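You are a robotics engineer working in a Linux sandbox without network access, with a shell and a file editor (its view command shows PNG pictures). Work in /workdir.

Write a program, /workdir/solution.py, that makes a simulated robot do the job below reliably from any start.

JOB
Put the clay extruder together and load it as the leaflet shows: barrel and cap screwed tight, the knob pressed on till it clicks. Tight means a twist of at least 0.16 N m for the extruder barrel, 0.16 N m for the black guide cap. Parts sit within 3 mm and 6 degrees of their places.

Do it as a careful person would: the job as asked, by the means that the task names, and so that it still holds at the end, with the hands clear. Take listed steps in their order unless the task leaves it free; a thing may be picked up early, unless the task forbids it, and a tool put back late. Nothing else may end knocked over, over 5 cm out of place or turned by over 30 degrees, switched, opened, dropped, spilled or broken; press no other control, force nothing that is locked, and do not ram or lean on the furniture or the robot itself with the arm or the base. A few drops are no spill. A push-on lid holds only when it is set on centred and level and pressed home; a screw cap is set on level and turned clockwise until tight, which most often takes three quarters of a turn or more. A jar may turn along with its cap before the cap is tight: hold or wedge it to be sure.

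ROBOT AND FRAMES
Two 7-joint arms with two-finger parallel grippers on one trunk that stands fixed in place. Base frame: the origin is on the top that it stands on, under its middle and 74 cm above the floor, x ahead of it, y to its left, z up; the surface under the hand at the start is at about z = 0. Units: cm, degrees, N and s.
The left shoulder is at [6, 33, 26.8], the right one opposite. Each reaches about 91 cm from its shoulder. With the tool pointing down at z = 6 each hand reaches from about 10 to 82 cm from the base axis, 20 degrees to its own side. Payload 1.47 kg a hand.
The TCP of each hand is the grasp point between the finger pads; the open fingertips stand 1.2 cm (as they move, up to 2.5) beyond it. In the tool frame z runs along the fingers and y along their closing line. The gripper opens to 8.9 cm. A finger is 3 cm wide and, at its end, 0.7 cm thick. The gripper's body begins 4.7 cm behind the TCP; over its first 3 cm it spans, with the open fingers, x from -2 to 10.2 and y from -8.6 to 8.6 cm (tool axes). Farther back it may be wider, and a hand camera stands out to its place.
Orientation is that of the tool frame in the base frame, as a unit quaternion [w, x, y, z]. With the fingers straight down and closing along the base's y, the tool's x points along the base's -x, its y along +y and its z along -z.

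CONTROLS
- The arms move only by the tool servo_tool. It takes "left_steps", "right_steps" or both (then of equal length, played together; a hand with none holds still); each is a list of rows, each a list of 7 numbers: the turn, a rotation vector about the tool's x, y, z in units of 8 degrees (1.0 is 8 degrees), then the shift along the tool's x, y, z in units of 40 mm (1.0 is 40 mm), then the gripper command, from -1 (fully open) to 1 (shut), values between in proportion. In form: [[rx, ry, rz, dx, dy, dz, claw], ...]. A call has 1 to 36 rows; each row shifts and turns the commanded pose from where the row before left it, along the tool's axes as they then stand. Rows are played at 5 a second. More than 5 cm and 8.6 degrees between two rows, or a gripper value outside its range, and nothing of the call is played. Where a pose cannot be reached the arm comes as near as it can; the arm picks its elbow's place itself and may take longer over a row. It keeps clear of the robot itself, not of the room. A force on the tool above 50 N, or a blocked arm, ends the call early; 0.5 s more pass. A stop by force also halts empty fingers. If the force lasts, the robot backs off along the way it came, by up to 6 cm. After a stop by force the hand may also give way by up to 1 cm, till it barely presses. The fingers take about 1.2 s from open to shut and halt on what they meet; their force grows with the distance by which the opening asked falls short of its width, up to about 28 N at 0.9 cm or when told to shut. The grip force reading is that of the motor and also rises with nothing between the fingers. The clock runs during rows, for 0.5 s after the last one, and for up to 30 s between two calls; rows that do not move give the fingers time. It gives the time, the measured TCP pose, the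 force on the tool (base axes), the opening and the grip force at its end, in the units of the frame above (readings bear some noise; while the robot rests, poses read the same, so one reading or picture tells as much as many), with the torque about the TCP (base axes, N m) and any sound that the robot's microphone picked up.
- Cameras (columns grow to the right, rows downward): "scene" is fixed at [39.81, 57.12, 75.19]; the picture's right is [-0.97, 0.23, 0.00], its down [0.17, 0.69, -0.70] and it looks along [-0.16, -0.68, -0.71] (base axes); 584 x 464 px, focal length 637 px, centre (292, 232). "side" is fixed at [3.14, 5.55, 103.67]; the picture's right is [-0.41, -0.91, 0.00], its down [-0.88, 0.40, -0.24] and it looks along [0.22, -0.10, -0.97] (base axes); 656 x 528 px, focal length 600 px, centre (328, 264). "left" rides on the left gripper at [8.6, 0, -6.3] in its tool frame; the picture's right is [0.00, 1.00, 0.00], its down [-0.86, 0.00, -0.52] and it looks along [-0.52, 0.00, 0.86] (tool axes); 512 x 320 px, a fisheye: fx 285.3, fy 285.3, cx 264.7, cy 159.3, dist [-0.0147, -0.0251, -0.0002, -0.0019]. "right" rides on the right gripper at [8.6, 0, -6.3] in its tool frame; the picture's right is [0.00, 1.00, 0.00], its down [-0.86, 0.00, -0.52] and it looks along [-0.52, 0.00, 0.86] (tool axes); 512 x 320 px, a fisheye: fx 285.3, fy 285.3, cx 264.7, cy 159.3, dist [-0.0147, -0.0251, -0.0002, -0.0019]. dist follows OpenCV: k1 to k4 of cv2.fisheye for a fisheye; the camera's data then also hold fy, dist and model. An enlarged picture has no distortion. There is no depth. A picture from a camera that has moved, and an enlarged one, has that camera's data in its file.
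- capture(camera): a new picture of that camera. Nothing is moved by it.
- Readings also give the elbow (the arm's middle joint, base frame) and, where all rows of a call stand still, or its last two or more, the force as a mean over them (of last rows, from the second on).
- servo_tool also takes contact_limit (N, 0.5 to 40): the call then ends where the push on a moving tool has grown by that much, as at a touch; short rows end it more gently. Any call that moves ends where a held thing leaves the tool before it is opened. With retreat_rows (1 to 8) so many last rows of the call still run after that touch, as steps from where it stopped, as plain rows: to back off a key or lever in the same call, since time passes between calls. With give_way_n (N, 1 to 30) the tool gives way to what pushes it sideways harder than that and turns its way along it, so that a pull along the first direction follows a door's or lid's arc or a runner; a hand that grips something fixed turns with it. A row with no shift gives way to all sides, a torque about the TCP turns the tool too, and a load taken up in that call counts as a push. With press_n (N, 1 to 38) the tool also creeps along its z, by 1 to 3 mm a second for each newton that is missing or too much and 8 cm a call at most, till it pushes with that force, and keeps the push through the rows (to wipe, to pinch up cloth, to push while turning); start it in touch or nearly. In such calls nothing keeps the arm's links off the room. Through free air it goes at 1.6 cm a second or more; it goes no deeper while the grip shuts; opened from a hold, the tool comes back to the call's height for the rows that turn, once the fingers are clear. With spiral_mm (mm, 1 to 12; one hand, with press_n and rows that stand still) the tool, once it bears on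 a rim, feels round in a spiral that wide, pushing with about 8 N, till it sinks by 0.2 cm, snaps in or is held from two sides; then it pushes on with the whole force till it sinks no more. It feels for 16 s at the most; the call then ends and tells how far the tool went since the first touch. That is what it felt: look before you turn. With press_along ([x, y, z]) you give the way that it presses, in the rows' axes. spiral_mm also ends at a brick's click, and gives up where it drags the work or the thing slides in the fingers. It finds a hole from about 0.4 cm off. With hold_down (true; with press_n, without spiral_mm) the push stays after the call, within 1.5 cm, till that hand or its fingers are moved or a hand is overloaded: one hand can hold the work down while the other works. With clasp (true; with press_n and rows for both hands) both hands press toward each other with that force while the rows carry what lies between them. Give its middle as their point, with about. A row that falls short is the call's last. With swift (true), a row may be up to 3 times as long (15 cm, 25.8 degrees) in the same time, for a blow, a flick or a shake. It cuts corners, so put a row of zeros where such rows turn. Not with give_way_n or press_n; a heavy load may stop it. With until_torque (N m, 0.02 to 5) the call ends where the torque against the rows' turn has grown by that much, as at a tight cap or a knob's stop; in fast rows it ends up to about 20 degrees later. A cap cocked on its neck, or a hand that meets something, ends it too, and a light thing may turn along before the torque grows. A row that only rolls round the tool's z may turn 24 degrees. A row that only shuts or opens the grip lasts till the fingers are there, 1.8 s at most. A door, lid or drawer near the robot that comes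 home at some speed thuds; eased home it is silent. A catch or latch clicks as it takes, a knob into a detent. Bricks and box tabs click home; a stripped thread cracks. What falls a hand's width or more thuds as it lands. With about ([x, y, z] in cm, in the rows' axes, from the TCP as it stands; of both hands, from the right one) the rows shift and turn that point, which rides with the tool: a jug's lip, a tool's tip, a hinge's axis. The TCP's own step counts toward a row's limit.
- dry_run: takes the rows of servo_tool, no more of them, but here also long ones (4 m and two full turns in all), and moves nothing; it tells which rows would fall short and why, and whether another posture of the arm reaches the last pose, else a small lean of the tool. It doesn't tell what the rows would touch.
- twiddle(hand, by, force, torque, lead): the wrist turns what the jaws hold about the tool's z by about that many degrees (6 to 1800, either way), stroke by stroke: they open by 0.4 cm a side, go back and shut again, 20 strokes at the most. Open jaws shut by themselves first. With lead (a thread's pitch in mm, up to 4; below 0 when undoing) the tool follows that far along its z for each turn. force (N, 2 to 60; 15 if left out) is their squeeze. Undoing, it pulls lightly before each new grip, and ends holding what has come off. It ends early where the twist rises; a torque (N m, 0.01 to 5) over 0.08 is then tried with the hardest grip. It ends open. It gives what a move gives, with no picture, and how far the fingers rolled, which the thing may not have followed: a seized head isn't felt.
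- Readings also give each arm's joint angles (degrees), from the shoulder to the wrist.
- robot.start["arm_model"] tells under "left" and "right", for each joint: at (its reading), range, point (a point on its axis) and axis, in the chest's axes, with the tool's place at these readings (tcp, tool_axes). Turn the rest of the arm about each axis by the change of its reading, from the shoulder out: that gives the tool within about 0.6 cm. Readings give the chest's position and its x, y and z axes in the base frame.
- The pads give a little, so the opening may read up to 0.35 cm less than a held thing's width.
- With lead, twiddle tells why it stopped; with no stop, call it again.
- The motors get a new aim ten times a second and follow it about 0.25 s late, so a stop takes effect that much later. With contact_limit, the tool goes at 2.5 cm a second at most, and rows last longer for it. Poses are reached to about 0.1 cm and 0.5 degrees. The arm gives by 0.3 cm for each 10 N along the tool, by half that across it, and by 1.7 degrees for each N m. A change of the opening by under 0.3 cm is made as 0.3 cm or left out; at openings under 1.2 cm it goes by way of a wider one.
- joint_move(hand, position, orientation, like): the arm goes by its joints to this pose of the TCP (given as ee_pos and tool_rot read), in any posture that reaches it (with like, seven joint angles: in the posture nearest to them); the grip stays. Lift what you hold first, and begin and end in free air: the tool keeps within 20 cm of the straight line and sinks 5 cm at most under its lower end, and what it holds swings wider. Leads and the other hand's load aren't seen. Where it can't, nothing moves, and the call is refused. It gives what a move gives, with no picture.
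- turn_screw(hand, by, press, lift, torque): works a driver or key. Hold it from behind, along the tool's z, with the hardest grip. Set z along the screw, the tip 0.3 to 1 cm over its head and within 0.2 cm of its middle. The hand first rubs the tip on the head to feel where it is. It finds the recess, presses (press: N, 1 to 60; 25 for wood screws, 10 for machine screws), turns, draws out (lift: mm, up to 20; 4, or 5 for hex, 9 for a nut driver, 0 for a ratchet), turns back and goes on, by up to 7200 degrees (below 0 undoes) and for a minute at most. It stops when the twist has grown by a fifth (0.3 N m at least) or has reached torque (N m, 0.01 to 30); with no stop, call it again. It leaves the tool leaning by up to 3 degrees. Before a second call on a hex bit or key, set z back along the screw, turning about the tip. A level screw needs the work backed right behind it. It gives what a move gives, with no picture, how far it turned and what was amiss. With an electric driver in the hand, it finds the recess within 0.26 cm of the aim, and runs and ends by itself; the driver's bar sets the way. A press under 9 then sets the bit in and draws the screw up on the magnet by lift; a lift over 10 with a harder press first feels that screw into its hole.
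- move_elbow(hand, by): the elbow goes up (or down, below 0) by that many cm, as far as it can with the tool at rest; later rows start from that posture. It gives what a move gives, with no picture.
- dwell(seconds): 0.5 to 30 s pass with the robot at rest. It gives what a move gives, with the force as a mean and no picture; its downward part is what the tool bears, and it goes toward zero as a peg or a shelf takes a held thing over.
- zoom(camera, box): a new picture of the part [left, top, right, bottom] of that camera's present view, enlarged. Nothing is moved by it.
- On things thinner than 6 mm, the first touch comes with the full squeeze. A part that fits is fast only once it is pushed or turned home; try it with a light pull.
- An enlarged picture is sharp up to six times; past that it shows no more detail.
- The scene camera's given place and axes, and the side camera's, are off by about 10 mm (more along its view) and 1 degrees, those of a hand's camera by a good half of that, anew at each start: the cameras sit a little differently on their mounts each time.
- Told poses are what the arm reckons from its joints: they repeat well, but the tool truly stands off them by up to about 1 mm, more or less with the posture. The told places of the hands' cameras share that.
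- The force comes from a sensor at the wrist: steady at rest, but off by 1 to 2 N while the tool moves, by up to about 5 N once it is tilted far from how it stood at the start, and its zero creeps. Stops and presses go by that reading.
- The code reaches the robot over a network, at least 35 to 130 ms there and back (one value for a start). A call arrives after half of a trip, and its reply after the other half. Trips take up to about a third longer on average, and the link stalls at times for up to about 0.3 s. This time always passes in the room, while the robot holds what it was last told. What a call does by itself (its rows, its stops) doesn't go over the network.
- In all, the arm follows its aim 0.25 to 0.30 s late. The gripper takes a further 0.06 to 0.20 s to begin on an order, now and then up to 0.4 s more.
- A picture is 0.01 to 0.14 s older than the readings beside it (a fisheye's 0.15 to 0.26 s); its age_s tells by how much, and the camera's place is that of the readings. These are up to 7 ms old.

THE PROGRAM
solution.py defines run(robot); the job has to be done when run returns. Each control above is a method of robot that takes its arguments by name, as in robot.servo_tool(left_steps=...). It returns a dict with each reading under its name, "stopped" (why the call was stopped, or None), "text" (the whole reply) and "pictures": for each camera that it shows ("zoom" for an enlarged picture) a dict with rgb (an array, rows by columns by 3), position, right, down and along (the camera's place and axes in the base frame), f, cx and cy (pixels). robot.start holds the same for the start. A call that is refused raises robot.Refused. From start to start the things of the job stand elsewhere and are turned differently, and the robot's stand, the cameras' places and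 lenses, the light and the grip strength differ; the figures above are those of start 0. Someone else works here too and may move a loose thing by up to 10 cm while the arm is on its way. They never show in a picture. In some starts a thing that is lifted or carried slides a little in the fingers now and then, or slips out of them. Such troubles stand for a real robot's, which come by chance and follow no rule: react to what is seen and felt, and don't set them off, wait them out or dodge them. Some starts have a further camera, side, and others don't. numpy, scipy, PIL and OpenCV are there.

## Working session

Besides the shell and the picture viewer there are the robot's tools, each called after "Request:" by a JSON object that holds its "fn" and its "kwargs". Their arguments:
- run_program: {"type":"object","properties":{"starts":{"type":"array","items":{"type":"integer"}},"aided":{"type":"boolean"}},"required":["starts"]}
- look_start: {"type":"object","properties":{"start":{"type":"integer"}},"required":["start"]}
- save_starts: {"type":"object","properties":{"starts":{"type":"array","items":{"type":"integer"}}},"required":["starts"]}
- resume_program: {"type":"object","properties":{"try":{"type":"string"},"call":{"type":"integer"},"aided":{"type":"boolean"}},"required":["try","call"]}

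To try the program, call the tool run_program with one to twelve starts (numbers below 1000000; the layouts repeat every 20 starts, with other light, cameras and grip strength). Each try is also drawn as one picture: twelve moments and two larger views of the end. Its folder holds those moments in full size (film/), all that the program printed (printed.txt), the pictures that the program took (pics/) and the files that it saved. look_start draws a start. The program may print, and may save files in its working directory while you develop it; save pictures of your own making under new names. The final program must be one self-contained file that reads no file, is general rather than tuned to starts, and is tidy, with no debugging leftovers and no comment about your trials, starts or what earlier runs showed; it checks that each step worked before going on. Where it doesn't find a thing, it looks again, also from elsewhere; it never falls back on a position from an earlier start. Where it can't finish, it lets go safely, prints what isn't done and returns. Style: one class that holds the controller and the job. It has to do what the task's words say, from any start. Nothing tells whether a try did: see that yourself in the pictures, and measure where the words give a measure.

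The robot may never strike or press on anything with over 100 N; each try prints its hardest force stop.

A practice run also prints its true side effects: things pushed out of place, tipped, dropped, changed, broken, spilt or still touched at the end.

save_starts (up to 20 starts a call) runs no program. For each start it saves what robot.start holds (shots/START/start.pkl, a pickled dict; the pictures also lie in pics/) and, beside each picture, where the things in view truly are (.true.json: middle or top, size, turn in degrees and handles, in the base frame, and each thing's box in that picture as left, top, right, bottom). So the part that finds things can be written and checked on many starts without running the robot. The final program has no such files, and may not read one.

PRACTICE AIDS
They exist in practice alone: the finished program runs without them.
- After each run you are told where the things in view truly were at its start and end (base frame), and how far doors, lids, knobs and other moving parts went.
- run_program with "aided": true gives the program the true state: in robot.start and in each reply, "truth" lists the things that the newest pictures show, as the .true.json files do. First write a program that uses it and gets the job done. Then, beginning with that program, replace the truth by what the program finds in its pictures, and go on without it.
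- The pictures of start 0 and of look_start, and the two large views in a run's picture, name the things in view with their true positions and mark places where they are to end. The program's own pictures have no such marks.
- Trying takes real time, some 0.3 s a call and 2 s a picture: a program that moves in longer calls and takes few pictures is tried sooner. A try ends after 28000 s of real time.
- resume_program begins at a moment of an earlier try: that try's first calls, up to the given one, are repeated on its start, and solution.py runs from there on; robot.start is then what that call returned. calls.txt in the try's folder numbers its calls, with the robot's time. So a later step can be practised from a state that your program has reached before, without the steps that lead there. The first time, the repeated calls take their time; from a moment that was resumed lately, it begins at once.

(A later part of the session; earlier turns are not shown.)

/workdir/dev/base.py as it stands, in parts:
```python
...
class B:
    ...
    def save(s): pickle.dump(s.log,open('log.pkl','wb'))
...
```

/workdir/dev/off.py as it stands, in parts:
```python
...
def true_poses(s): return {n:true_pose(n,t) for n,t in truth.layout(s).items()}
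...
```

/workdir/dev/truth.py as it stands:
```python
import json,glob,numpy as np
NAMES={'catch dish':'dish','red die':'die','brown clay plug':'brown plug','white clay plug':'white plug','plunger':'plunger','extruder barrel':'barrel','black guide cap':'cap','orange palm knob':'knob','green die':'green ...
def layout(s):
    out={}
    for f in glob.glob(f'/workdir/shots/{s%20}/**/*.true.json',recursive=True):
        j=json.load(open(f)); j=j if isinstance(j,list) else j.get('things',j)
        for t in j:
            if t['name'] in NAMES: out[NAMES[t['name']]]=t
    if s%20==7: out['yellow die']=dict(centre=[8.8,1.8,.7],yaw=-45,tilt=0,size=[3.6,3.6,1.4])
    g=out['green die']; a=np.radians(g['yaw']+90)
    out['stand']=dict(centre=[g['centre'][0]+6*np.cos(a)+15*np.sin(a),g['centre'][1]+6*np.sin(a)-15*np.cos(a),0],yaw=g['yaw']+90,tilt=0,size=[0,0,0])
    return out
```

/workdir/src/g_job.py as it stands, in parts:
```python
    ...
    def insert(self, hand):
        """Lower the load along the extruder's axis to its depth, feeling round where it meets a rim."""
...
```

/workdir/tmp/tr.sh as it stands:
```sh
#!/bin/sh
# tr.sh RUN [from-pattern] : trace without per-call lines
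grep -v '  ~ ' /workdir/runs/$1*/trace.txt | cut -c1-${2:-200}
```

Request:
{"fn": "run_program", "kwargs": {"starts": [60,61,62,63,64,65,66,67,68,69], "aided": true}}

```text
start 60: the program ran to its end; ended at 452 s after 215 calls; force stops 0; side effects: none; picture: runs/030_start60/film.png
truly, at the start (base frame, cm): catch dish middle [37.3, 8.9, 0.9], turned -112.0 degrees; red die middle [13.4, -1.9, 0.7], turned 41.0 degrees; brown clay plug middle [44.9, -19.8, 1.2], turned -171.0 degrees; white clay plug middle [20.6, 2.8, 1.2], turned -40.0 degrees; plunger middle [38.3, -15.2, 3.4], turned 167.0 degrees; extruder barrel middle [6.5, 20.8, 2.5], turned -11.0 degrees; black guide cap middle [38.1, -28.6, 0.8], turned 108.0 degrees; orange palm knob middle [22.8, -42.7, 1.1], turned 57.0 degrees; stoneware crock middle [67.0, -53.0, 5.0], turned -90.0 degrees; green die middle [26.5, 11.0, 0.7], turned -90.0 degrees; clay extruder leaflet middle [61.1, -0.9, 13.3], turned -84.0 degrees; yellow die middle [27.5, 25.0, 0.7], turned -90.0 degrees
truly, at the end (base frame, cm): catch dish middle [30.6, -4.0, 1.7], turned 90.0 degrees; red die middle [32.5, -4.0, 7.0], turned 0.0 degrees; brown clay plug middle [32.7, -4.0, 14.3], turned -149.0 degrees; white clay plug middle [20.6, 2.8, 1.2], turned -40.0 degrees; plunger middle [38.3, -15.2, 3.4], turned 167.0 degrees; extruder barrel middle [32.5, -4.0, 10.0], turned -75.0 degrees; black guide cap middle [38.1, -28.6, 0.8], turned 108.0 degrees; orange palm knob middle [22.8, -42.7, 1.1], turned 57.0 degrees
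Once more: the dish is not seen in the fingers.
Once more: the right hand was stopped: test drop.
Once more: no grip reaches the brown plug.
Once more: no grip reaches the brown plug.
Once more: no grip reaches the brown plug.
Once more: no grip reaches the brown plug.
Once more: no grip reaches the brown plug.
Once more: no grip reaches the brown plug.
Once more: no grip reaches the brown plug.
Once more: no grip reaches the brown plug.
Once more: no grip reaches the brown plug.
Giving up: the brown plug could not be fitted. Not fitted: brown plug, white plug, plunger, cap, knob.

start 61: the program ran to its end; ended at 938 s after 437 calls; force stops 0; side effects: none; picture: runs/030_start61/film.png
truly, at the start (base frame, cm): catch dish middle [44.2, 23.4, 0.9], turned -174.0 degrees; red die middle [27.3, 0.3, 0.7], turned 161.0 degrees; brown clay plug middle [15.6, 4.3, 1.2], turned -47.0 degrees; white clay plug middle [23.2, -29.0, 1.2], turned -95.0 degrees; plunger middle [26.7, -19.3, 3.4], turned 105.0 degrees; extruder barrel middle [43.2, 2.9, 2.5], turned -91.0 degrees; black guide cap middle [41.3, -31.8, 0.8], turned 56.0 degrees; orange palm knob middle [42.0, -16.8, 1.1], turned -157.0 degrees; clay extruder leaflet middle [63.2, -13.5, 13.3], turned -94.0 degrees; green die middle [26.5, 6.0, 0.7], turned -90.0 degrees; yellow die middle [27.5, 20.0, 0.7], turned -90.0 degrees
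truly, at the end (base frame, cm): catch dish middle [30.5, -9.0, 1.7], turned -90.0 degrees; red die middle [32.5, -9.0, 7.0], turned 180.0 degrees; brown clay plug middle [32.5, -9.0, 8.9], turned -20.0 degrees; white clay plug middle [32.6, -9.0, 11.3], turned 32.0 degrees; plunger middle [32.5, -9.0, 15.9], turned 82.0 degrees; extruder barrel middle [32.5, -9.0, 10.0], turned -157.0 degrees; black guide cap middle [32.5, -9.0, 14.0], turned 87.0 degrees; orange palm knob middle [32.5, -9.0, 19.6], turned -65.0 degrees
Once more: the right arm was stopped: stopped: test drop.
Once more: the right arm was stopped: stopped: test drop.
Once more: the right hand was stopped: test drop.
Once more: the right arm was stopped: stopped (right hand): the held thing left the tool; the commanded pose is now the measured one.
Once more: the barrel is not under the hand.
Once more: the left arm was stopped: stopped: test drop.
Once more: the left arm was stopped: stopped: test drop.
Once more: the right hand was stopped: test drop.
The extruder is put together and loaded.

start 62: the program ran to its end; ended at 965 s after 453 calls; force stops 0; side effects: none; picture: runs/030_start62/film.png
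truly, at the start (base frame, cm): catch dish middle [44.5, 31.7, 0.9], turned -19.0 degrees; red die middle [33.3, 5.3, 0.7], turned -33.0 degrees; brown clay plug middle [32.4, -38.6, 1.2], turned 87.0 degrees; white clay plug middle [43.1, -9.2, 1.2], turned -100.0 degrees; plunger middle [27.0, -41.7, 3.4], turned 102.0 degrees; extruder barrel middle [42.4, 16.8, 2.5], turned 5.0 degrees; black guide cap middle [34.8, -21.5, 0.8], turned -156.0 degrees; orange palm knob middle [17.0, -14.5, 1.1], turned 102.0 degrees; clay extruder leaflet middle [59.2, -1.1, 13.3], turned -90.0 degrees; green die middle [26.5, 6.0, 0.7], turned -90.0 degrees; stoneware crock middle [67.0, -58.0, 5.0], turned -90.0 degrees; yellow die middle [27.5, 20.0, 0.7], turned -90.0 degrees
truly, at the end (base frame, cm): catch dish middle [30.6, -9.0, 1.7], turned 90.0 degrees; red die middle [32.6, -9.0, 7.0], turned 0.0 degrees; brown clay plug middle [32.5, -8.9, 8.9], turned 73.0 degrees; white clay plug middle [32.5, -8.9, 11.3], turned 65.0 degrees; plunger middle [32.5, -8.9, 15.9], turned -179.0 degrees; extruder barrel middle [32.5, -9.0, 10.0], turned -107.0 degrees; black guide cap middle [32.5, -9.0, 14.0], turned -121.0 degrees; orange palm knob middle [32.5, -8.9, 19.6], turned 102.0 degrees
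Once more: the left hand was stopped: test drop.
Once more: the dish is not seen in the fingers.
Once more: the die has slipped out.
Once more: the left arm was stopped: stopped: test drop.
Once more: the right hand was stopped: test drop.
Once more: the right hand was stopped in row 5 (right hand): the held thing left the tool; the commanded pose is now the measured one.
Once more: the right arm was stopped: stopped: test drop.
Once more: the right hand was stopped: test drop.
The extruder is put together and loaded.

start 63: the program ran to its end; ended at 938 s after 446 calls; force stops 0; side effects: none; picture: runs/030_start63/film.png
truly, at the start (base frame, cm): catch dish middle [14.2, 20.1, 0.9], turned 22.0 degrees; red die middle [40.3, -4.5, 0.7], turned 89.0 degrees; brown clay plug middle [44.4, 12.9, 1.2], turned -22.0 degrees; white clay plug middle [21.6, -2.2, 1.2], turned 90.0 degrees; plunger middle [17.3, -10.9, 3.4], turned 125.0 degrees; extruder barrel middle [41.0, 31.2, 2.5], turned 0.0 degrees; black guide cap middle [12.6, 6.9, 0.8], turned -111.0 degrees; orange palm knob middle [42.1, -18.9, 1.1], turned -132.0 degrees; clay extruder leaflet middle [63.6, 7.0, 13.3], turned -89.0 degrees; yellow die middle [27.5, 35.0, 0.7], turned -90.0 degrees; green die middle [26.5, 21.0, 0.7], turned -90.0 degrees; stoneware crock middle [67.0, -43.0, 5.0], turned -90.0 degrees
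truly, at the end (base frame, cm): catch dish middle [30.6, 6.0, 1.7], turned -90.0 degrees; red die middle [32.6, 6.0, 7.0], turned 90.0 degrees; brown clay plug middle [32.5, 6.0, 8.9], turned -21.0 degrees; white clay plug middle [32.5, 6.1, 11.3], turned 81.0 degrees; plunger middle [32.5, 6.0, 15.9], turned 117.0 degrees; extruder barrel middle [32.5, 6.0, 10.0], turned 148.0 degrees; black guide cap middle [32.5, 6.0, 14.0], turned -95.0 degrees; orange palm knob middle [32.5, 6.0, 19.6], turned -114.0 degrees
Once more: the dish is not under the hand.
Once more: the right arm was stopped: stopped: test drop.
Once more: the dish is not seen in the fingers.
Once more: the right hand was stopped: test drop.
Once more: the barrel has slipped out.
Once more: the right hand was stopped in row 6 (right hand): the held thing left the tool; the commanded pose is now the measured one.
Once more: the right hand was stopped: test drop.
Once more: the right arm was stopped: stopped: test drop.
Once more: the left arm was stopped: stopped (left hand): the held thing left the tool; the commanded pose is now the measured one.
The extruder is put together and loaded.

start 64: the program ran to its end; ended at 647 s after 333 calls; force stops 0; side effects: none; picture: runs/030_start64/film.png
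truly, at the start (base frame, cm): catch dish middle [48.3, 29.0, 0.9], turned 101.0 degrees; red die middle [16.1, 10.4, 0.7], turned -37.0 degrees; brown clay plug middle [44.2, 2.0, 1.2], turned -145.0 degrees; white clay plug middle [43.4, -24.3, 1.2], turned -82.0 degrees; plunger middle [43.3, -5.4, 3.4], turned 16.0 degrees; extruder barrel middle [34.8, 16.4, 2.5], turned -118.0 degrees; black guide cap middle [22.9, -23.6, 0.8], turned 52.0 degrees; orange palm knob middle [44.4, -17.8, 1.1], turned 94.0 degrees; clay extruder leaflet middle [58.1, -6.8, 13.3], turned -90.0 degrees; yellow die middle [27.5, 30.0, 0.7], turned -90.0 degrees; green die middle [26.5, 16.0, 0.7], turned -90.0 degrees
truly, at the end (base frame, cm): catch dish middle [30.1, 1.0, 1.7], turned -90.0 degrees; red die middle [32.5, 1.0, 7.0], turned -90.0 degrees; brown clay plug middle [32.6, 1.0, 8.9], turned 103.0 degrees; white clay plug middle [27.4, -34.8, 1.2], turned -135.0 degrees; plunger middle [12.2, -23.6, 3.4], turned -27.0 degrees; extruder barrel middle [32.5, 1.0, 10.0], turned 12.0 degrees; black guide cap middle [17.7, -29.1, 0.8], turned 65.0 degrees; orange palm knob middle [22.5, -31.4, 1.1], turned 39.0 degrees
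Once more: the dish is not under the hand.
Once more: the right arm was stopped: stopped: test drop.
Once more: the right arm was stopped: stopped: test drop.
Once more: the right arm was stopped: stopped: test drop.
Once more: no grip reaches the white plug.
Once more: no grip reaches the white plug.
Once more: no grip reaches the white plug.
Once more: no grip reaches the white plug.
Once more: no grip reaches the white plug.
Once more: no grip reaches the white plug.
Once more: no grip reaches the white plug.
Once more: no grip reaches the white plug.
Once more: no grip reaches the white plug.
Once more: no grip reaches the white plug.
Giving up: the white plug could not be fitted. Not fitted: white plug, plunger, cap, knob.

start 65: the program ran to its end; ended at 550 s after 346 calls; force stops 0; side effects: none; picture: runs/030_start65/film.png
truly, at the start (base frame, cm): catch dish middle [36.2, 27.9, 0.9], turned 153.0 degrees; red die middle [21.0, 11.0, 0.7], turned 100.0 degrees; brown clay plug middle [15.6, -26.4, 1.2], turned -179.0 degrees; white clay plug middle [31.2, -21.3, 1.2], turned -171.0 degrees; plunger middle [33.3, 18.4, 3.4], turned 88.0 degrees; extruder barrel middle [36.1, 41.8, 2.5], turned 92.0 degrees; black guide cap middle [30.2, -5.9, 0.8], turned 67.0 degrees; orange palm knob middle [40.6, -2.8, 1.1], turned -44.0 degrees; clay extruder leaflet middle [57.6, 13.6, 13.3], turned -88.0 degrees; green die middle [26.5, 21.0, 0.7], turned -90.0 degrees; yellow die middle [27.5, 35.0, 0.7], turned -90.0 degrees
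truly, at the end (base frame, cm): catch dish middle [30.6, 6.0, 1.7], turned 90.0 degrees; red die middle [33.6, 5.7, 7.5], turned 114.0 degrees; brown clay plug middle [15.6, -26.4, 1.2], turned -179.0 degrees; white clay plug middle [31.2, -21.3, 1.2], turned -171.0 degrees; plunger middle [33.3, 18.4, 3.4], turned 88.0 degrees; extruder barrel middle [36.1, 41.8, 2.5], turned 92.0 degrees; black guide cap middle [30.2, -5.9, 0.8], turned 67.0 degrees; orange palm knob middle [40.6, -2.8, 1.1], turned -44.0 degrees
Once more: the right hand was stopped: test drop.
Once more: the right arm was stopped: stopped: test drop.
Once more: the die is not under the hand.
Once more: the die is not under the hand.
Once more: the die is not under the hand.
Once more: the die is not under the hand.
Once more: the die is not under the hand.
Once more: the die has slipped out.
Once more: the die is nowhere to be seen.
Once more: the die is nowhere to be seen.
Once more: the die is nowhere to be seen.
Giving up: the die could not be fitted. Not fitted: die, barrel, brown plug, white plug, plunger, cap, knob.

start 66: the program ran to its end; ended at 333 s after 188 calls; force stops 0; side effects: none; picture: runs/030_start66/film.png
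truly, at the start (base frame, cm): catch dish middle [42.0, 32.0, 0.9], turned 39.0 degrees; red die middle [21.3, -7.8, 0.7], turned -44.0 degrees; brown clay plug middle [17.4, 9.1, 1.2], turned 79.0 degrees; white clay plug middle [39.8, -18.0, 1.2], turned 106.0 degrees; plunger middle [42.9, 5.3, 3.4], turned 100.0 degrees; extruder barrel middle [18.8, 22.0, 2.5], turned -7.0 degrees; black guide cap middle [31.4, -23.9, 0.8], turned -149.0 degrees; orange palm knob middle [17.7, -20.9, 1.1], turned -60.0 degrees; clay extruder leaflet middle [61.8, -8.5, 13.3], turned -78.0 degrees; yellow die middle [27.5, 30.0, 0.7], turned -90.0 degrees; green die middle [26.5, 16.0, 0.7], turned -90.0 degrees
truly, at the end (base frame, cm): catch dish middle [29.4, 10.2, 1.3], turned -95.0 degrees; red die middle [21.3, -7.8, 0.7], turned -44.0 degrees; brown clay plug middle [17.4, 9.1, 1.2], turned 79.0 degrees; white clay plug middle [39.8, -18.0, 1.2], turned 106.0 degrees; plunger middle [42.9, 5.3, 3.4], turned 100.0 degrees; extruder barrel middle [18.8, 22.0, 2.5], turned -7.0 degrees; black guide cap middle [31.4, -23.9, 0.8], turned -149.0 degrees; orange palm knob middle [17.7, -20.9, 1.1], turned -60.0 degrees
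Once more: the left hand was stopped: test drop.
Once more: the dish has slipped out.
Once more: the dish is not under the hand.
Once more: the dish is not under the hand.
Once more: the dish is not under the hand.
Once more: the dish is not under the hand.
Once more: the dish is not under the hand.
Once more: the dish is not under the hand.
Once more: the dish is not under the hand.
Once more: the dish is not under the hand.
Giving up: the dish could not be fitted. Not fitted: dish, die, barrel, brown plug, white plug, plunger, cap, knob.

start 67: the program ran to its end; ended at 366 s after 228 calls; force stops 0; side effects: ext die round was pushed out of place; picture: runs/030_start67/film.png
truly, at the start (base frame, cm): catch dish middle [26.4, 17.7, 0.9], turned 144.0 degrees; red die middle [11.2, -5.3, 0.7], turned 12.0 degrees; brown clay plug middle [42.5, -28.1, 1.2], turned -96.0 degrees; white clay plug middle [46.9, -42.7, 1.2], turned -115.0 degrees; plunger middle [47.7, -32.7, 3.4], turned -169.0 degrees; extruder barrel middle [24.6, -2.8, 2.5], turned 2.0 degrees; black guide cap middle [34.4, -48.8, 0.8], turned -43.0 degrees; orange palm knob middle [22.2, -41.4, 1.1], turned 27.0 degrees; clay extruder leaflet middle [55.0, 0.0, 13.3], turned -59.0 degrees; green die middle [18.0, -8.8, 0.7], turned -45.0 degrees
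truly, at the end (base frame, cm): catch dish middle [31.5, -16.6, 1.7], turned 135.0 degrees; red die middle [27.4, -32.8, 1.6], turned -60.0 degrees; brown clay plug middle [42.5, -28.1, 1.2], turned -96.0 degrees; white clay plug middle [46.9, -42.7, 1.2], turned -115.0 degrees; plunger middle [47.7, -32.7, 3.4], turned -169.0 degrees; extruder barrel middle [24.6, -2.8, 2.5], turned 2.0 degrees; black guide cap middle [34.4, -48.8, 0.8], turned -43.0 degrees; orange palm knob middle [22.2, -41.4, 1.1], turned 27.0 degrees
Once more: the dish is not seen in the fingers.
Once more: the left arm was stopped: stopped: test drop.
Once more: the die is not seen in the fingers.
Once more: the die is not seen in the fingers.
Once more: the die is not seen in the fingers.
Once more: the die is not seen in the fingers.
Once more: the die is not seen in the fingers.
Once more: the die is not seen in the fingers.
Once more: the die is not seen in the fingers.
Once more: the die is not seen in the fingers.
Once more: the die is not seen in the fingers.
Giving up: the die could not be fitted. Not fitted: die, barrel, brown plug, white plug, plunger, cap, knob.

start 68: the program ran to its end; ended at 205 s after 123 calls; force stops 0; side effects: none; picture: runs/030_start68/film.png
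truly, at the start (base frame, cm): catch dish middle [46.0, 30.5, 0.9], turned -71.0 degrees; red die middle [17.0, 7.4, 0.7], turned -114.0 degrees; brown clay plug middle [17.6, -4.3, 1.2], turned 111.0 degrees; white clay plug middle [36.3, -29.1, 1.2], turned 13.0 degrees; plunger middle [18.9, -26.6, 3.4], turned -132.0 degrees; extruder barrel middle [39.9, -7.9, 2.5], turned -30.0 degrees; black guide cap middle [42.5, 7.7, 0.8], turned 113.0 degrees; orange palm knob middle [28.7, -11.4, 1.1], turned 28.0 degrees; green die middle [26.5, 16.0, 0.7], turned -90.0 degrees; yellow die middle [27.5, 30.0, 0.7], turned -90.0 degrees; clay extruder leaflet middle [60.3, -11.6, 13.3], turned -84.0 degrees
truly, at the end (base frame, cm): catch dish middle [28.8, 8.7, 1.4], turned 106.0 degrees; red die middle [17.0, 7.4, 0.7], turned -114.0 degrees; brown clay plug middle [17.6, -4.3, 1.2], turned 111.0 degrees; white clay plug middle [36.3, -29.1, 1.2], turned 13.0 degrees; plunger middle [18.9, -26.6, 3.4], turned -132.0 degrees; extruder barrel middle [39.9, -7.9, 2.5], turned -30.0 degrees; black guide cap middle [42.5, 7.7, 0.8], turned 113.0 degrees; orange palm knob middle [28.7, -11.4, 1.1], turned 28.0 degrees
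Once more: the left hand was stopped: test drop.
Once more: no grip reaches the dish.
Once more: no grip reaches the dish.
Once more: no grip reaches the dish.
Once more: no grip reaches the dish.
Once more: no grip reaches the dish.
Once more: no grip reaches the dish.
Once more: no grip reaches the dish.
Once more: no grip reaches the dish.
Once more: no grip reaches the dish.
Giving up: the dish could not be fitted. Not fitted: dish, die, barrel, brown plug, white plug, plunger, cap, knob.

start 69: the program ran to its end; ended at 398 s after 212 calls; force stops 0; side effects: none; picture: runs/030_start69/film.png
truly, at the start (base frame, cm): catch dish middle [22.7, 31.9, 0.9], turned 56.0 degrees; red die middle [36.9, -2.7, 0.7], turned -39.0 degrees; brown clay plug middle [11.3, 2.2, 1.2], turned 177.0 degrees; white clay plug middle [20.0, -36.9, 1.2], turned -168.0 degrees; plunger middle [35.3, -21.2, 3.4], turned -58.0 degrees; extruder barrel middle [36.3, 9.2, 2.5], turned 13.0 degrees; black guide cap middle [32.0, -32.1, 0.8], turned 46.0 degrees; orange palm knob middle [6.0, -15.8, 1.1], turned -138.0 degrees; clay extruder leaflet middle [56.7, -9.3, 13.3], turned -85.0 degrees; green die middle [21.5, 6.0, 0.7], turned -90.0 degrees; yellow die middle [22.5, 20.0, 0.7], turned -90.0 degrees
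truly, at the end (base frame, cm): catch dish middle [25.5, -8.9, 1.7], turned 90.0 degrees; red die middle [27.5, -9.0, 7.0], turned -90.0 degrees; brown clay plug middle [11.3, 2.2, 1.2], turned 177.0 degrees; white clay plug middle [20.0, -36.9, 1.2], turned -168.0 degrees; plunger middle [35.3, -21.2, 3.4], turned -58.0 degrees; extruder barrel middle [37.5, 0.5, 4.0], turned -150.0 degrees; black guide cap middle [32.0, -32.1, 0.8], turned 46.0 degrees; orange palm knob middle [6.0, -15.8, 1.1], turned -138.0 degrees
Once more: the dish is not under the hand.
Once more: the right hand was stopped: test drop.
Once more: the right hand was stopped: test drop.
Once more: the right hand was stopped in row 5 (right hand): the held thing left the tool; the commanded pose is now the measured one.
Once more: the right hand was stopped: test drop.
Once more: no grip reaches the barrel.
Once more: no grip reaches the barrel.
Once more: no grip reaches the barrel.
Once more: no grip reaches the barrel.
Once more: no grip reaches the barrel.
Once more: no grip reaches the barrel.
Once more: no grip reaches the barrel.
Giving up: the barrel could not be fitted. Not fitted: barrel, brown plug, white plug, plunger, cap, knob.
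```

```bash
cd /workdir && for s in 60 61 62 63 64 65 66 67 68 69; do echo "== $s"; grep -E "DROP|LANDED|left the tool" runs/030_start$s/trace.txt | grep -v "~" | sed 's/ TROUBLE the .*left the tool.*/ NATURAL/; s/ base \[[^]]*\]//' | cut -c1-110; done
```

```text
== 60
[200 416s] DROP brown plug from [-0.04  0.   16.55] up 1.0
[204 422s] LANDED brown plug [ 0.14 -0.02 14.3 ] tilt 26
== 61
[92 160s] DROP dish from [ 4.38 24.08 15.24] up 1.0
[98 170s] LANDED dish [ 3.07 23.39  0.91] tilt 0
[156 274s] DROP barrel from [ 8.84 15.67 14.1 ] up 0.88
[162 287s] LANDED barrel [10.16 27.8   2.51] tilt 95
[173 308s] DROP barrel from [10.69 23.62  6.66] up -0.09
[185 330s] LANDED barrel [11.46 29.31  2.51] tilt 95
[230 425s]     joint_move {'stopped': 'stopped (right hand): the held thing left the tool; the commanded pose 
[230 425s] NATURAL
[301 622s] DROP white plug from [-1.25 -4.17 17.55] up 1.0
[307 630s] LANDED white plug [-6.47 -6.63  1.21] tilt 0
[338 683s] DROP plunger from [-3.46 -7.26 13.81] up 1.0
[344 692s] LANDED plunger [-3.47 -7.22  3.41] tilt 0
[401 877s] DROP knob from [ 9.52 -7.8   3.56] up 1.0
[409 890s] LANDED knob [ 8.73 -8.    1.11] tilt 0
== 62
[96 159s] DROP dish from [11.94 40.67  8.03] up 1.0
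[109 181s] LANDED dish [12.11 41.21  0.91] tilt 0
[173 289s] DROP die from [-0.   -0.03  7.06] up 1.0
[178 297s] LANDED die [ 0.09 -0.01  7.01] tilt 0
[210 362s] DROP barrel from [-1.53 12.86 12.92] up 0.33
[216 374s] LANDED barrel [-0.87 28.29  2.51] tilt 95
[272 482s] DROP barrel from [-0.03 -0.    6.94] up 1.0
[281 596s] LANDED barrel [-0.01 -0.01 10.01] tilt 0
[297 628s] DROP brown plug from [ 0.01 -0.01 14.52] up 1.0
[301 634s] LANDED brown plug [-0.01 -0.01  8.91] tilt 0
[315 655s] NATURAL
[361 740s] DROP plunger from [ 1.55 -4.48 19.19] up 1.0
[367 749s] LANDED plunger [  6.92 -17.6    3.41] tilt 0
[403 809s] DROP cap from [ 0.07 -0.02 20.65] up 1.0
[407 815s] LANDED cap [-0.01 -0.01 14.61] tilt 0
== 63
[101 176s] DROP dish from [-10.14  10.04  11.05] up 1.0
[107 188s] LANDED dish [-11.96  10.29   0.91] tilt 0
[201 351s] DROP barrel from [ 3.89 19.84  4.69] up -0.09
[206 361s] DROP barrel from [ 3.93 19.82 10.2 ] up -0.09
[221 387s] LANDED barrel [14.15 14.13  2.51] tilt 95
[230 403s] NATURAL
[308 622s] DROP brown plug from [-0.02 -0.01 14.41] up 1.0
[312 628s] LANDED brown plug [ 0.02 -0.04  8.91] tilt 0
[327 649s] DROP white plug from [-5.2  -3.24 15.56] up 1.0
[333 658s] LANDED white plug [ -3.91 -12.93   1.21] tilt 0
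[367 715s]     joint_move {'stopped': 'stopped (left hand): the held thing left the tool; the commanded pose i
[367 715s] NATURAL
== 64
[120 196s] DROP dish from [-2.24 -0.05  1.04] up 1.0
[123 200s] LANDED dish [-2.41 -0.01  1.7 ] tilt 0
[161 266s] DROP barrel from [ 5.76 21.87 13.94] up -0.09
[167 276s] LANDED barrel [-1.19 13.28  2.5 ] tilt 95
[180 302s] DROP barrel from [ 9.36 28.09 13.87] up -0.07
[186 311s] LANDED barrel [ 3.72 17.38  2.5 ] tilt 95
[256 522s] DROP brown plug from [ 5.58 13.94 18.25] up 1.0
[262 530s] LANDED brown plug [ 7.01 14.57  1.2 ] tilt 0
== 65
[98 169s] DROP dish from [-2.76  0.04  1.53] up 1.0
[105 179s] LANDED dish [-2.54  0.04  1.71] tilt 0
[137 231s] DROP die from [-0.31  0.23 11.92] up 1.0
[141 237s] LANDED die [ 1.16 -0.26  7.51] tilt 0
== 66
[99 175s] DROP dish from [-3.16  6.65  2.93] up 1.0
[105 186s] LANDED dish [-3.47  7.26  1.5 ] tilt 11
== 67
[145 236s] DROP die from [-7.51 15.49 12.06] up 1.0
[151 245s] LANDED die [-8.27 15.68  1.6 ] tilt 41
== 68
[100 162s] DROP dish from [-3.1   6.65  6.14] up 1.0
[105 170s] LANDED dish [-3.67  7.67  1.41] tilt 10
== 69
[106 185s] DROP dish from [-3.15  6.55  8.11] up 1.0
[110 191s] LANDED dish [-3.51  7.34  1.41] tilt 12
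[158 274s] DROP barrel from [ 4.92 17.29  7.4 ] up -0.09
[165 285s] LANDED barrel [10.87 14.98  2.51] tilt 95
[174 303s] NATURAL
[197 345s] DROP barrel from [ 4.44 18.49 10.6 ] up -0.09
[203 354s] LANDED barrel [9.99 9.57 4.01] tilt 180
```

```bash
cd /workdir && python3 - <<'EOF'
from PIL import Image
ims=[Image.open(f'runs/030_start{s}/film.png').crop((68,600,572,1000)) for s in (60,64,65,66,67,68,69)]
g=Image.new('RGB',(504*4,800))
for k,i in enumerate(ims): g.paste(i,(k%4*504,k//4*400))
g.save('tmp/g.png')
EOF
```

```text
(no output)
```

View /workdir/tmp/g.png

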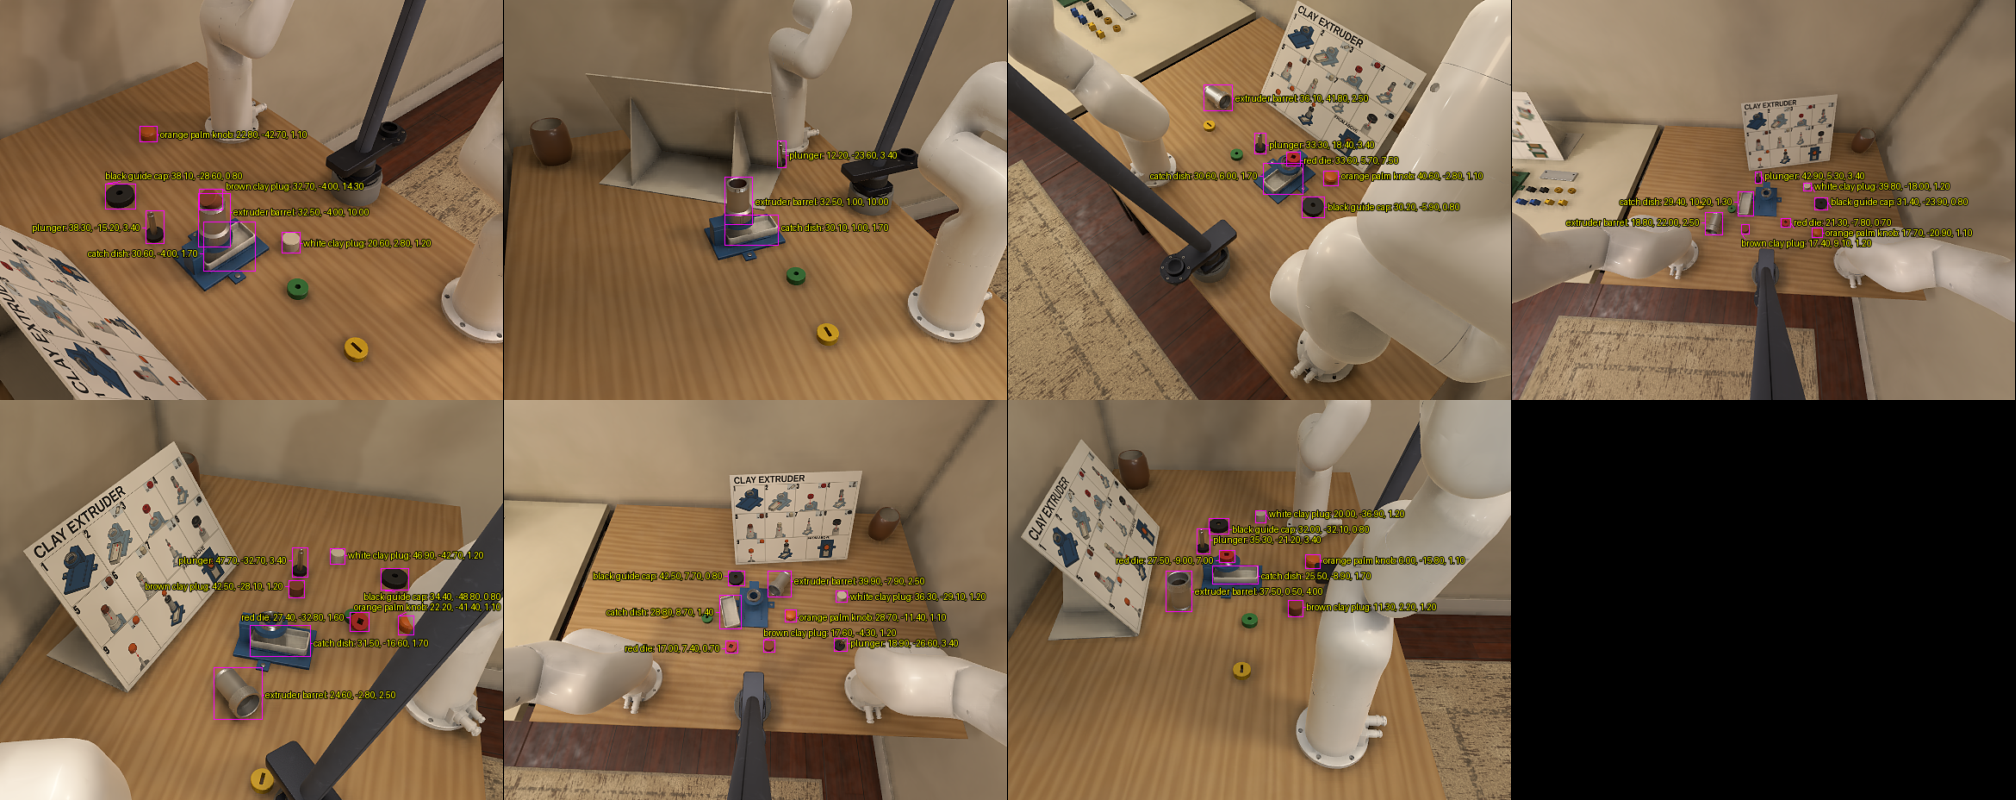

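```bash
cd /workdir && sh tmp/tr.sh 030_start64 170 | sed -n '4,200p' | grep -v "^.*feel\|SNAPSHOT" | head -60
```

```text
[86 141s] hover dish left cost 3.9 yaw -169 lean (0, 0) score 0.88 err [ 0.03 -0.02 -0.  ] true z 0.9 tilt 0 yaw 101.0 vs 11
[88 146s] inspect dish q 0.03 err [-4.02  2.94  0.  ] true z 0.9 tilt 0 yaw 100.0 vs 11
[88 146s] TROUBLE the dish is not under the hand
[94 155s] hover dish left cost 1.4 yaw -169 lean (0, 0) score 0.92 err [ 0.05 -0.11  0.  ] true z 0.9 tilt 0 yaw 100.0 vs 9
[97 158s] hover dish left cost 1.5 yaw -171 lean (0, 0) score 0.89 err [ 0.03 -0.06  0.  ] true z 0.9 tilt 0 yaw 100.0 vs 9
[99 163s] inspect dish q 0.66 err [ 0.05 -0.13  0.01] true z 0.9 tilt 0 yaw 100.0 vs 9
[116 189s] sink left [ 0.02 -0.03  0.75] foot [-2.73 -0.04  0.95] F [-0.2, 0.0, 0.6] [0.0, -0.05, 0.0]
[120 196s] DROP dish from [-2.24 -0.05  1.04] up 1.0
[120 196s] sink left [-0.83  0.01  0.  ] foot [-2.19 -0.01  1.05] F [-0.5, 0.1, 0.3] [-0.02, -0.07, -0.01]
[123 200s] LANDED dish [-2.41 -0.01  1.7 ] base [30.1, 1.0, 1.7] tilt 0
[123 200s] inspect dish q 0.53 err [ 0.25 -0.03  0.08] true z 1.7 tilt 0 yaw -90.0 vs -0
[123 200s] check dish [-2.11 -0.    0.88] [ 0.1 -0.2 -0.3]
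[133 215s] hover die right cost 2.3 yaw 0 lean (0, 0) score 0.76 err [ 0.01 -0.    0.  ] true z 0.7 tilt 0 yaw -37.0 vs 0
[135 220s] inspect die q 0.88 err [-0.01 -0.    0.03] true z 0.7 tilt 0 yaw -37.0 vs 53
[145 239s] sink left [-0.03 -0.02  0.5 ] foot [-0.03 -0.02  6.44] F [-0.2, 0.1, 0.7] [-0.03, -0.02, 0.0]
[148 242s] inspect die q 0.81 err [-0.01  0.02  0.14] true z 7.0 tilt 0 yaw -90.0 vs 89
[148 242s] check die [-0.03  0.    6.44] [ 0.6  0.3 88.7]
[151 248s] hover barrel right cost 1.6 yaw -117 lean (0, 0) score 0.80 err [-0.04 -0.03  0.  ] true z 2.5 tilt 95 yaw -118.0 vs 62
[153 251s] inspect barrel q 0.37 err [ 0.   -0.06  0.  ] true z 2.5 tilt 95 yaw -118.0 vs 62
[161 266s] DROP barrel from [ 5.76 21.87 13.94] up -0.09
[161 266s] TROUBLE the right arm was stopped: stopped: test drop
[167 276s] LANDED barrel [-1.19 13.28  2.5 ] base [31.3, 14.3, 2.5] tilt 95
[170 282s] MOVED brown plug 0.83 [44.24  2.02  0.  ] -> [40.43  0.02  0.  ] err [ 0.13 -0.08  0.01] true z 1.2 tilt 0 yaw 120.0 vs 0
[170 282s] hover barrel right cost 4.7 yaw -123 lean (0, -24) score 0.80 err [-0.04 -0.08  0.  ] true z 2.5 tilt 95 yaw 154.0 vs 58
[172 286s] inspect barrel q 0.33 err [ 0.02 -0.05  0.  ] true z 2.5 tilt 95 yaw 154.0 vs 58
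[180 302s] DROP barrel from [ 9.36 28.09 13.87] up -0.07
[180 302s] TROUBLE the right arm was stopped: stopped: test drop
[186 311s] LANDED barrel [ 3.72 17.38  2.5 ] base [36.2, 18.4, 2.5] tilt 95
[190 317s] hover barrel right cost 8.5 yaw -112 lean (45, 0) score 0.84 err [0.06 0.06 0.  ] true z 2.5 tilt 95 yaw 158.0 vs 66
[192 320s] inspect barrel q 0.53 err [0.12 0.06 0.  ] true z 2.5 tilt 95 yaw 158.0 vs 66
[204 347s] sink left [ 0.02 -0.01  0.28] foot [ 4.56 19.97 -0.02] F [0.4, -1.1, 0.2] [0.16, 0.09, -0.02]
[209 357s] hover barrel right cost 1.4 yaw 0 lean (0, 0) score 0.84 err [-0.09 -0.07  0.  ] true z 4.0 tilt 0 yaw 4.0 vs 120
[211 361s] inspect barrel q 0.50 err [-0.02 -0.03 -0.  ] true z 4.0 tilt 0 yaw 4.0 vs 120
[221 379s] sink left [-0.03 -0.06  0.43] foot [-0.02 -0.08  6.52] F [-2.3, -0.8, -1.3] [-0.06, -0.06, 0.01]
[226 464s] inspect barrel q 0.62 err [ 0.01  0.03 -0.12] true z 10.0 tilt 0 yaw 12.0 vs 0
[226 464s] check barrel [-0.01  0.    5.89] [-0.1  0.2 -0.1]
[229 471s] hover brown plug right cost 8.1 yaw -30 lean (30, 0) score 0.80 err [ 0.04 -0.02  0.01] true z 1.2 tilt 0 yaw 120.0 vs 0
[231 476s] inspect brown plug q 0.90 err [ 0.03 -0.04  0.02] true z 1.2 tilt 0 yaw 120.0 vs -0
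[241 497s] sink left [ 0.01 -0.13  0.54] foot [ 7.56 25.83  0.24] F [0.2, -0.9, -0.3] [0.12, 0.02, -0.03]
[246 504s] hover brown plug right cost 0.5 yaw 0 lean (0, 0) score 0.93 err [-0.01  0.03  0.01] true z 1.2 tilt 0 yaw 96.0 vs -30
[248 509s] inspect brown plug q 0.87 err [0.05 0.02 0.01] true z 1.2 tilt 0 yaw 96.0 vs -29
[256 522s] DROP brown plug from [ 5.58 13.94 18.25] up 1.0
[256 522s] TROUBLE the right arm was stopped: stopped: test drop
[262 530s] LANDED brown plug [ 7.01 14.57  1.2 ] base [39.5, 15.6, 1.2] tilt 0
[265 534s] hover brown plug right cost 0.4 yaw 0 lean (0, 0) score 0.93 err [-0.01 -0.05  0.01] true z 1.2 tilt 0 yaw 104.0 vs -0
[267 538s] inspect brown plug q 0.82 err [-0.04 -0.08  0.01] true z 1.2 tilt 0 yaw 104.0 vs -0
[277 555s] sink left [0.04 0.05 0.5 ] foot [ 0.04  0.05 13.61] F [-0.4, -0.3, -0.3] [0.02, -0.04, 0.0]
[280 560s] inspect brown plug q 0.89 err [-0.08  0.    0.04] true z 8.9 tilt 0 yaw 103.0 vs 0
[280 560s] check brown plug [ 0.01 -0.02  7.73] [-0.   0.1  0. ]
[283 563s] hover white plug right cost 1.3 yaw -45 lean (0, 0) score 0.00 err [15.93 10.14  0.01] true z 1.2 tilt 0 yaw -135.0 vs 0
[288 572s] MOVED cap 0.78 [ 22.09 -24.4    0.  ] -> [ 17.74 -29.03   0.  ] err [0.04 0.07 0.  ] true z 0.8 tilt 0 yaw 65.0 vs -0
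[318 612s] MOVED cap 0.73 [ 18.81 -24.01   0.  ] -> [ 17.63 -29.2    0.  ] err [-0.07 -0.1   0.  ] true z 0.8 tilt 0 yaw 65.0 vs 0
[321 617s] TROUBLE no grip reaches the white plug
[322 620s] TROUBLE no grip reaches the white plug
[323 622s] TROUBLE no grip reaches the white plug
[324 625s] TROUBLE no grip reaches the white plug
[325 628s] TROUBLE no grip reaches the white plug
[326 631s] TROUBLE no grip reaches the white plug
[327 633s] TROUBLE no grip reaches the white plug
[328 636s] TROUBLE no grip reaches the white plug
```

View /workdir/runs/030_start64/film.png

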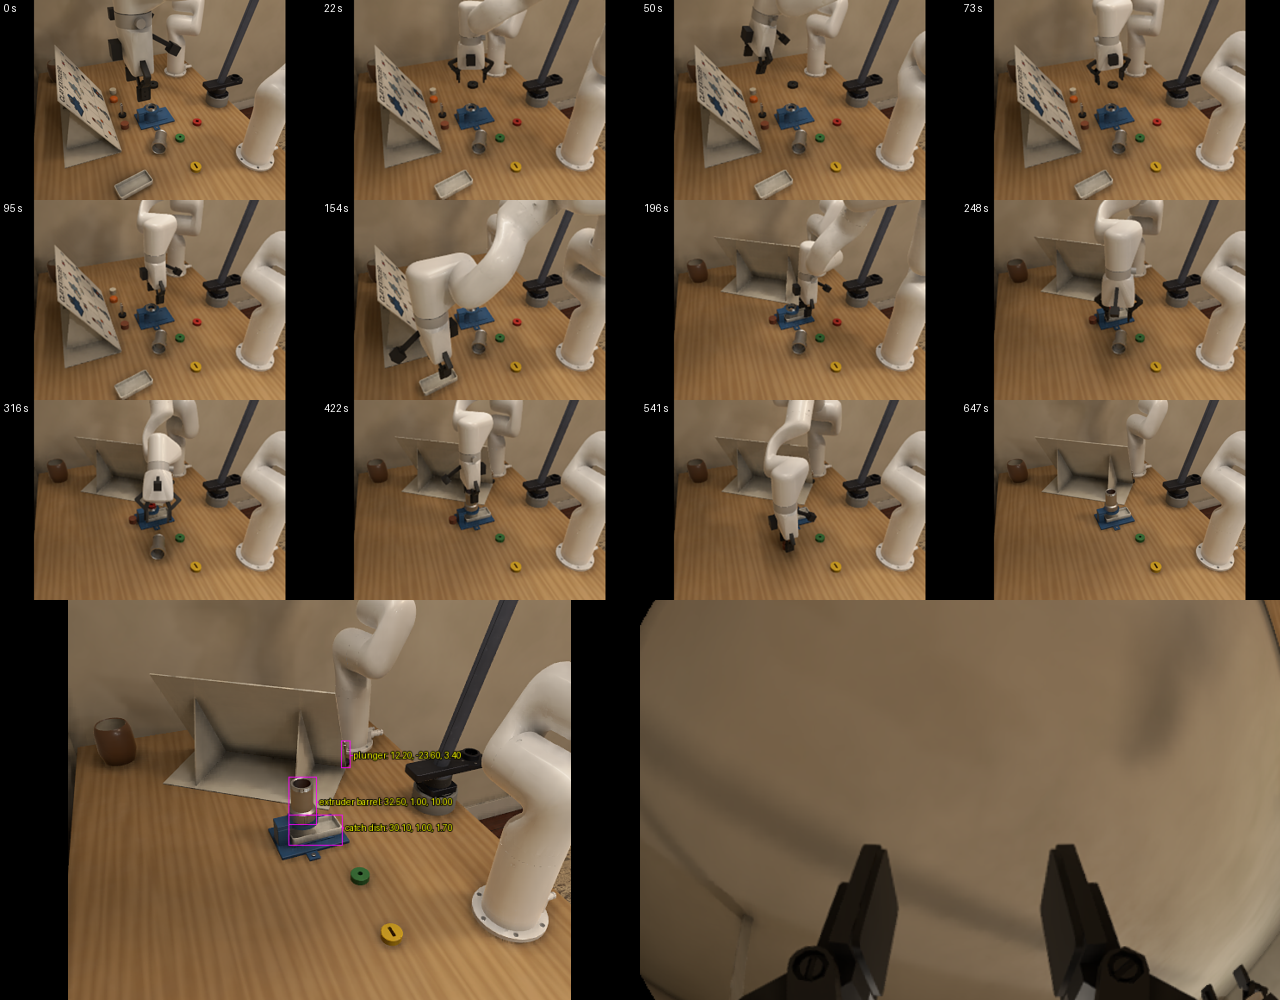

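```bash
cd /workdir && head -3 runs/030_start64/trace.txt | cut -c1-220; grep -n "surveyed" runs/030_start64/trace.txt | cut -c1-200; sed -n '/^\[97 /,/^\[117 /p' runs/030_start64/trace.txt | cut -c1-200; sed -n '100,114p' runs/030_start64/calls.txt | cut -c1-260; ls runs/030_start64/film; python3 - <<'EOF'
import sys; sys.path.insert(0,'dev')
from off import *
print(true_poses(64)['leaflet'])
EOF
```

```text
[1 1s]   ~ servo l 2 [43.99 24.37 33.95] yaw -0.0 [ 0.11 -0.11] F [-0.4, -0.2, 0.1] [0.02, -0.05, 0.0] o 8.89 0.0  miss [ 0.01  0.02 -0.05]
[2 2s]   ~ servo r 3 [ 37.47 -11.41  34.05] yaw 0.0 [0. 0.] F [0.0, 0.1, -0.2] [-0.01, -0.01, 0.0] o 8.89 0.1  miss [-0.02 -0.02  0.05]
[38 46s] calibrated left q 0.45 mount [-0.1  -0.55 -0.46  0.13  0.4   0.21] stand [32.46  0.97 -0.  ] [ 0.   0.  -0.2] lean [0.13 0.07]
5:[77 96s] surveyed leaflet [48.5  -6.67  0.  ] [0. 0. 0.] dis 0.80/0.2 die 0.83/0.1 bar 0.80/0.1 bro 0.91/0.0 whi 0.90/0.4 plu 0.83/0.2 cap 0.94/0.1 kno 0.90/0.2 gre 0.88/0.1 yel 0.91/0.1
[97 158s] hover dish left cost 1.5 yaw -171 lean (0, 0) score 0.89 err [ 0.03 -0.06  0.  ] true z 0.9 tilt 0 yaw 100.0 vs 9
[98 163s]   ~ servo l 4 [23.38 25.65  5.11] yaw -170.1 [-0.22 -0.13] F [-0.3, 0.2, 0.7] [-0.04, -0.04, 0.0] o 6.81 0.1  miss [0.04 0.   0.05]
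[99 163s] inspect dish q 0.66 err [ 0.05 -0.13  0.01] true z 0.9 tilt 0 yaw 100.0 vs 9
[100 164s]   ~ servo l 2 [23.38 25.66  4.65] yaw -170.1 [-0.22 -0.13] F [-0.3, -0.1, 0.9] [0.0, -0.04, 0.0] o 6.81 0.0  miss [0.03 0.08 0.09]
[101 166s]   ~ servo l 6 [23.35 25.55  2.91] yaw -170.1 [-0.22 -0.13] F [-0.2, 0.2, 0.0] [-0.03, -0.03, 0.0] o 6.81 0.1  miss [ 0.   -0.03  0.04]
[102 167s]   ~ servo l 3 [23.39 25.61  2.92] yaw -170.1 [-0.22 -0.13] F [-0.4, -0.1, 0.3] [-0.01, -0.05, 0.0] o 4.99 27.2 
[103 170s]   ~ servo l 9 [23.38 25.64 13.86] yaw -170.1 [-0.22 -0.13] F [-0.1, -0.2, -0.1] [0.03, -0.03, -0.01] o 4.99 27.0  miss [ 0.03  0.06 -0.01]
[104 170s] feel dish q 0.64 0.64 open 4.99 d [-0.21  0.02  0.02] [-0.1 -1.8  0. ] mid [-3.86  0.02  2.02] err [-0.18 -0.15  0.05] true z 11.8 tilt 0 yaw 100.0 vs -170
[104 170s] SNAPSHOT dish2_held
[108 176s] feel dish q 0.55 0.55 open 4.99 d [0.11 0.01 0.4 ] [ 0.  5. -0.] mid [-3.75  0.02  2.43] err [ 0.08 -0.01  0.01] true z 9.8 tilt 6 yaw -90.0 vs -0
[109 180s]   ~ servo l 16 [-7.01 -6.59  4.93] yaw -0.1 [ 3.21 -0.34] F [-0.7, -0.2, -0.2] [0.02, -0.08, -0.01] o 4.99 27.5  miss [0.02 0.03 0.01]
[110 181s]   ~ servo l 2 [-6.99 -6.61  4.96] yaw -0.0 [ 3.21 -0.34] F [-0.7, -0.1, -0.3] [0.0, -0.08, 0.0] o 4.99 27.7  miss [0.02 0.01 0.04]
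[111 181s] feel dish q 0.57 0.57 open 4.99 d [ 0. -0.  0.] [-0. -0.  0.] mid [-3.75  0.02  2.43] err [ 0.13 -0.03  0.05] true z 2.7 tilt 1 yaw -90.0 vs -0
[112 185s]   ~ servo l 15 [-6.98 -0.02  4.94] yaw -0.0 [ 3.21 -0.34] F [-0.1, -0.3, -0.4] [0.04, -0.01, 0.0] o 4.99 27.5  miss [ 0.02 -0.    0.02]
[113 185s] feel dish q 0.64 0.64 open 4.99 d [ 0.01 -0.01 -0.01] [-0. -0.  0.] mid [-3.74  0.01  2.42] err [ 0.15 -0.05  0.04] true z 2.7 tilt 1 yaw -90.0 vs -0
[114 186s]   ~ servo l 2 [-6.62 -0.01  4.6 ] yaw -0.1 [ 3.09 -0.23] F [-0.3, 0.1, -0.1] [-0.03, -0.01, -0.01] o 4.99 27.8  miss [-0.    0.   -0.01]
[115 186s] feel dish q 0.62 0.62 open 4.99 d [ 0.02 -0.   -0.02] [-0.   0.1  0. ] mid [-3.73  0.01  2.4 ] err [ 0.09 -0.04  0.  ] true z 2.4 tilt 1 yaw -90.0 vs -0
[116 189s]   ~ servo l 18 [-6.58 -0.04  4.04] yaw -0.0 [ 3.21 -0.22] F [-0.2, 0.0, 0.6] [0.0, -0.05, 0.0] o 4.99 27.3 {'stopped': "stopped in row 9 (left hand): the force on the tool changed by as muc
[116 189s] sink left [ 0.02 -0.03  0.75] foot [-2.73 -0.04  0.95] F [-0.2, 0.0, 0.6] [0.0, -0.05, 0.0]
[117 190s]   ~ servo l 2 [-6.56 -0.04  4.13] yaw -0.0 [ 3.09 -0.22] F [-0.4, 0.2, 0.1] [-0.04, -0.04, -0.01] o 4.99 27.4  miss [ 0.05 -0.03 -0.01]
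100 163.8 s servo_tool
101 165.6 s servo_tool
102 167.4 s servo_tool
103 169.8 s servo_tool
104 169.8 s zoom
105 172.4 s joint_move
106 174.5 s joint_move
107 175.6 s dwell
108 175.6 s zoom
109 179.7 s servo_tool
110 180.7 s servo_tool
111 180.8 s zoom
112 184.7 s servo_tool
113 184.7 s zoom
114 186.1 s servo_tool
00_0s.png
01_22s.png
02_50s.png
03_73s.png
04_95s.png
05_154s.png
06_196s.png
07_248s.png
08_316s.png
09_422s.png
10_541s.png
11_647s.png
[[ 1.    0.    0.   48.45]
 [ 0.    1.    0.   -6.7 ]
 [ 0.    0.    1.    0.  ]
 [ 0.    0.    0.    1.  ]]
```

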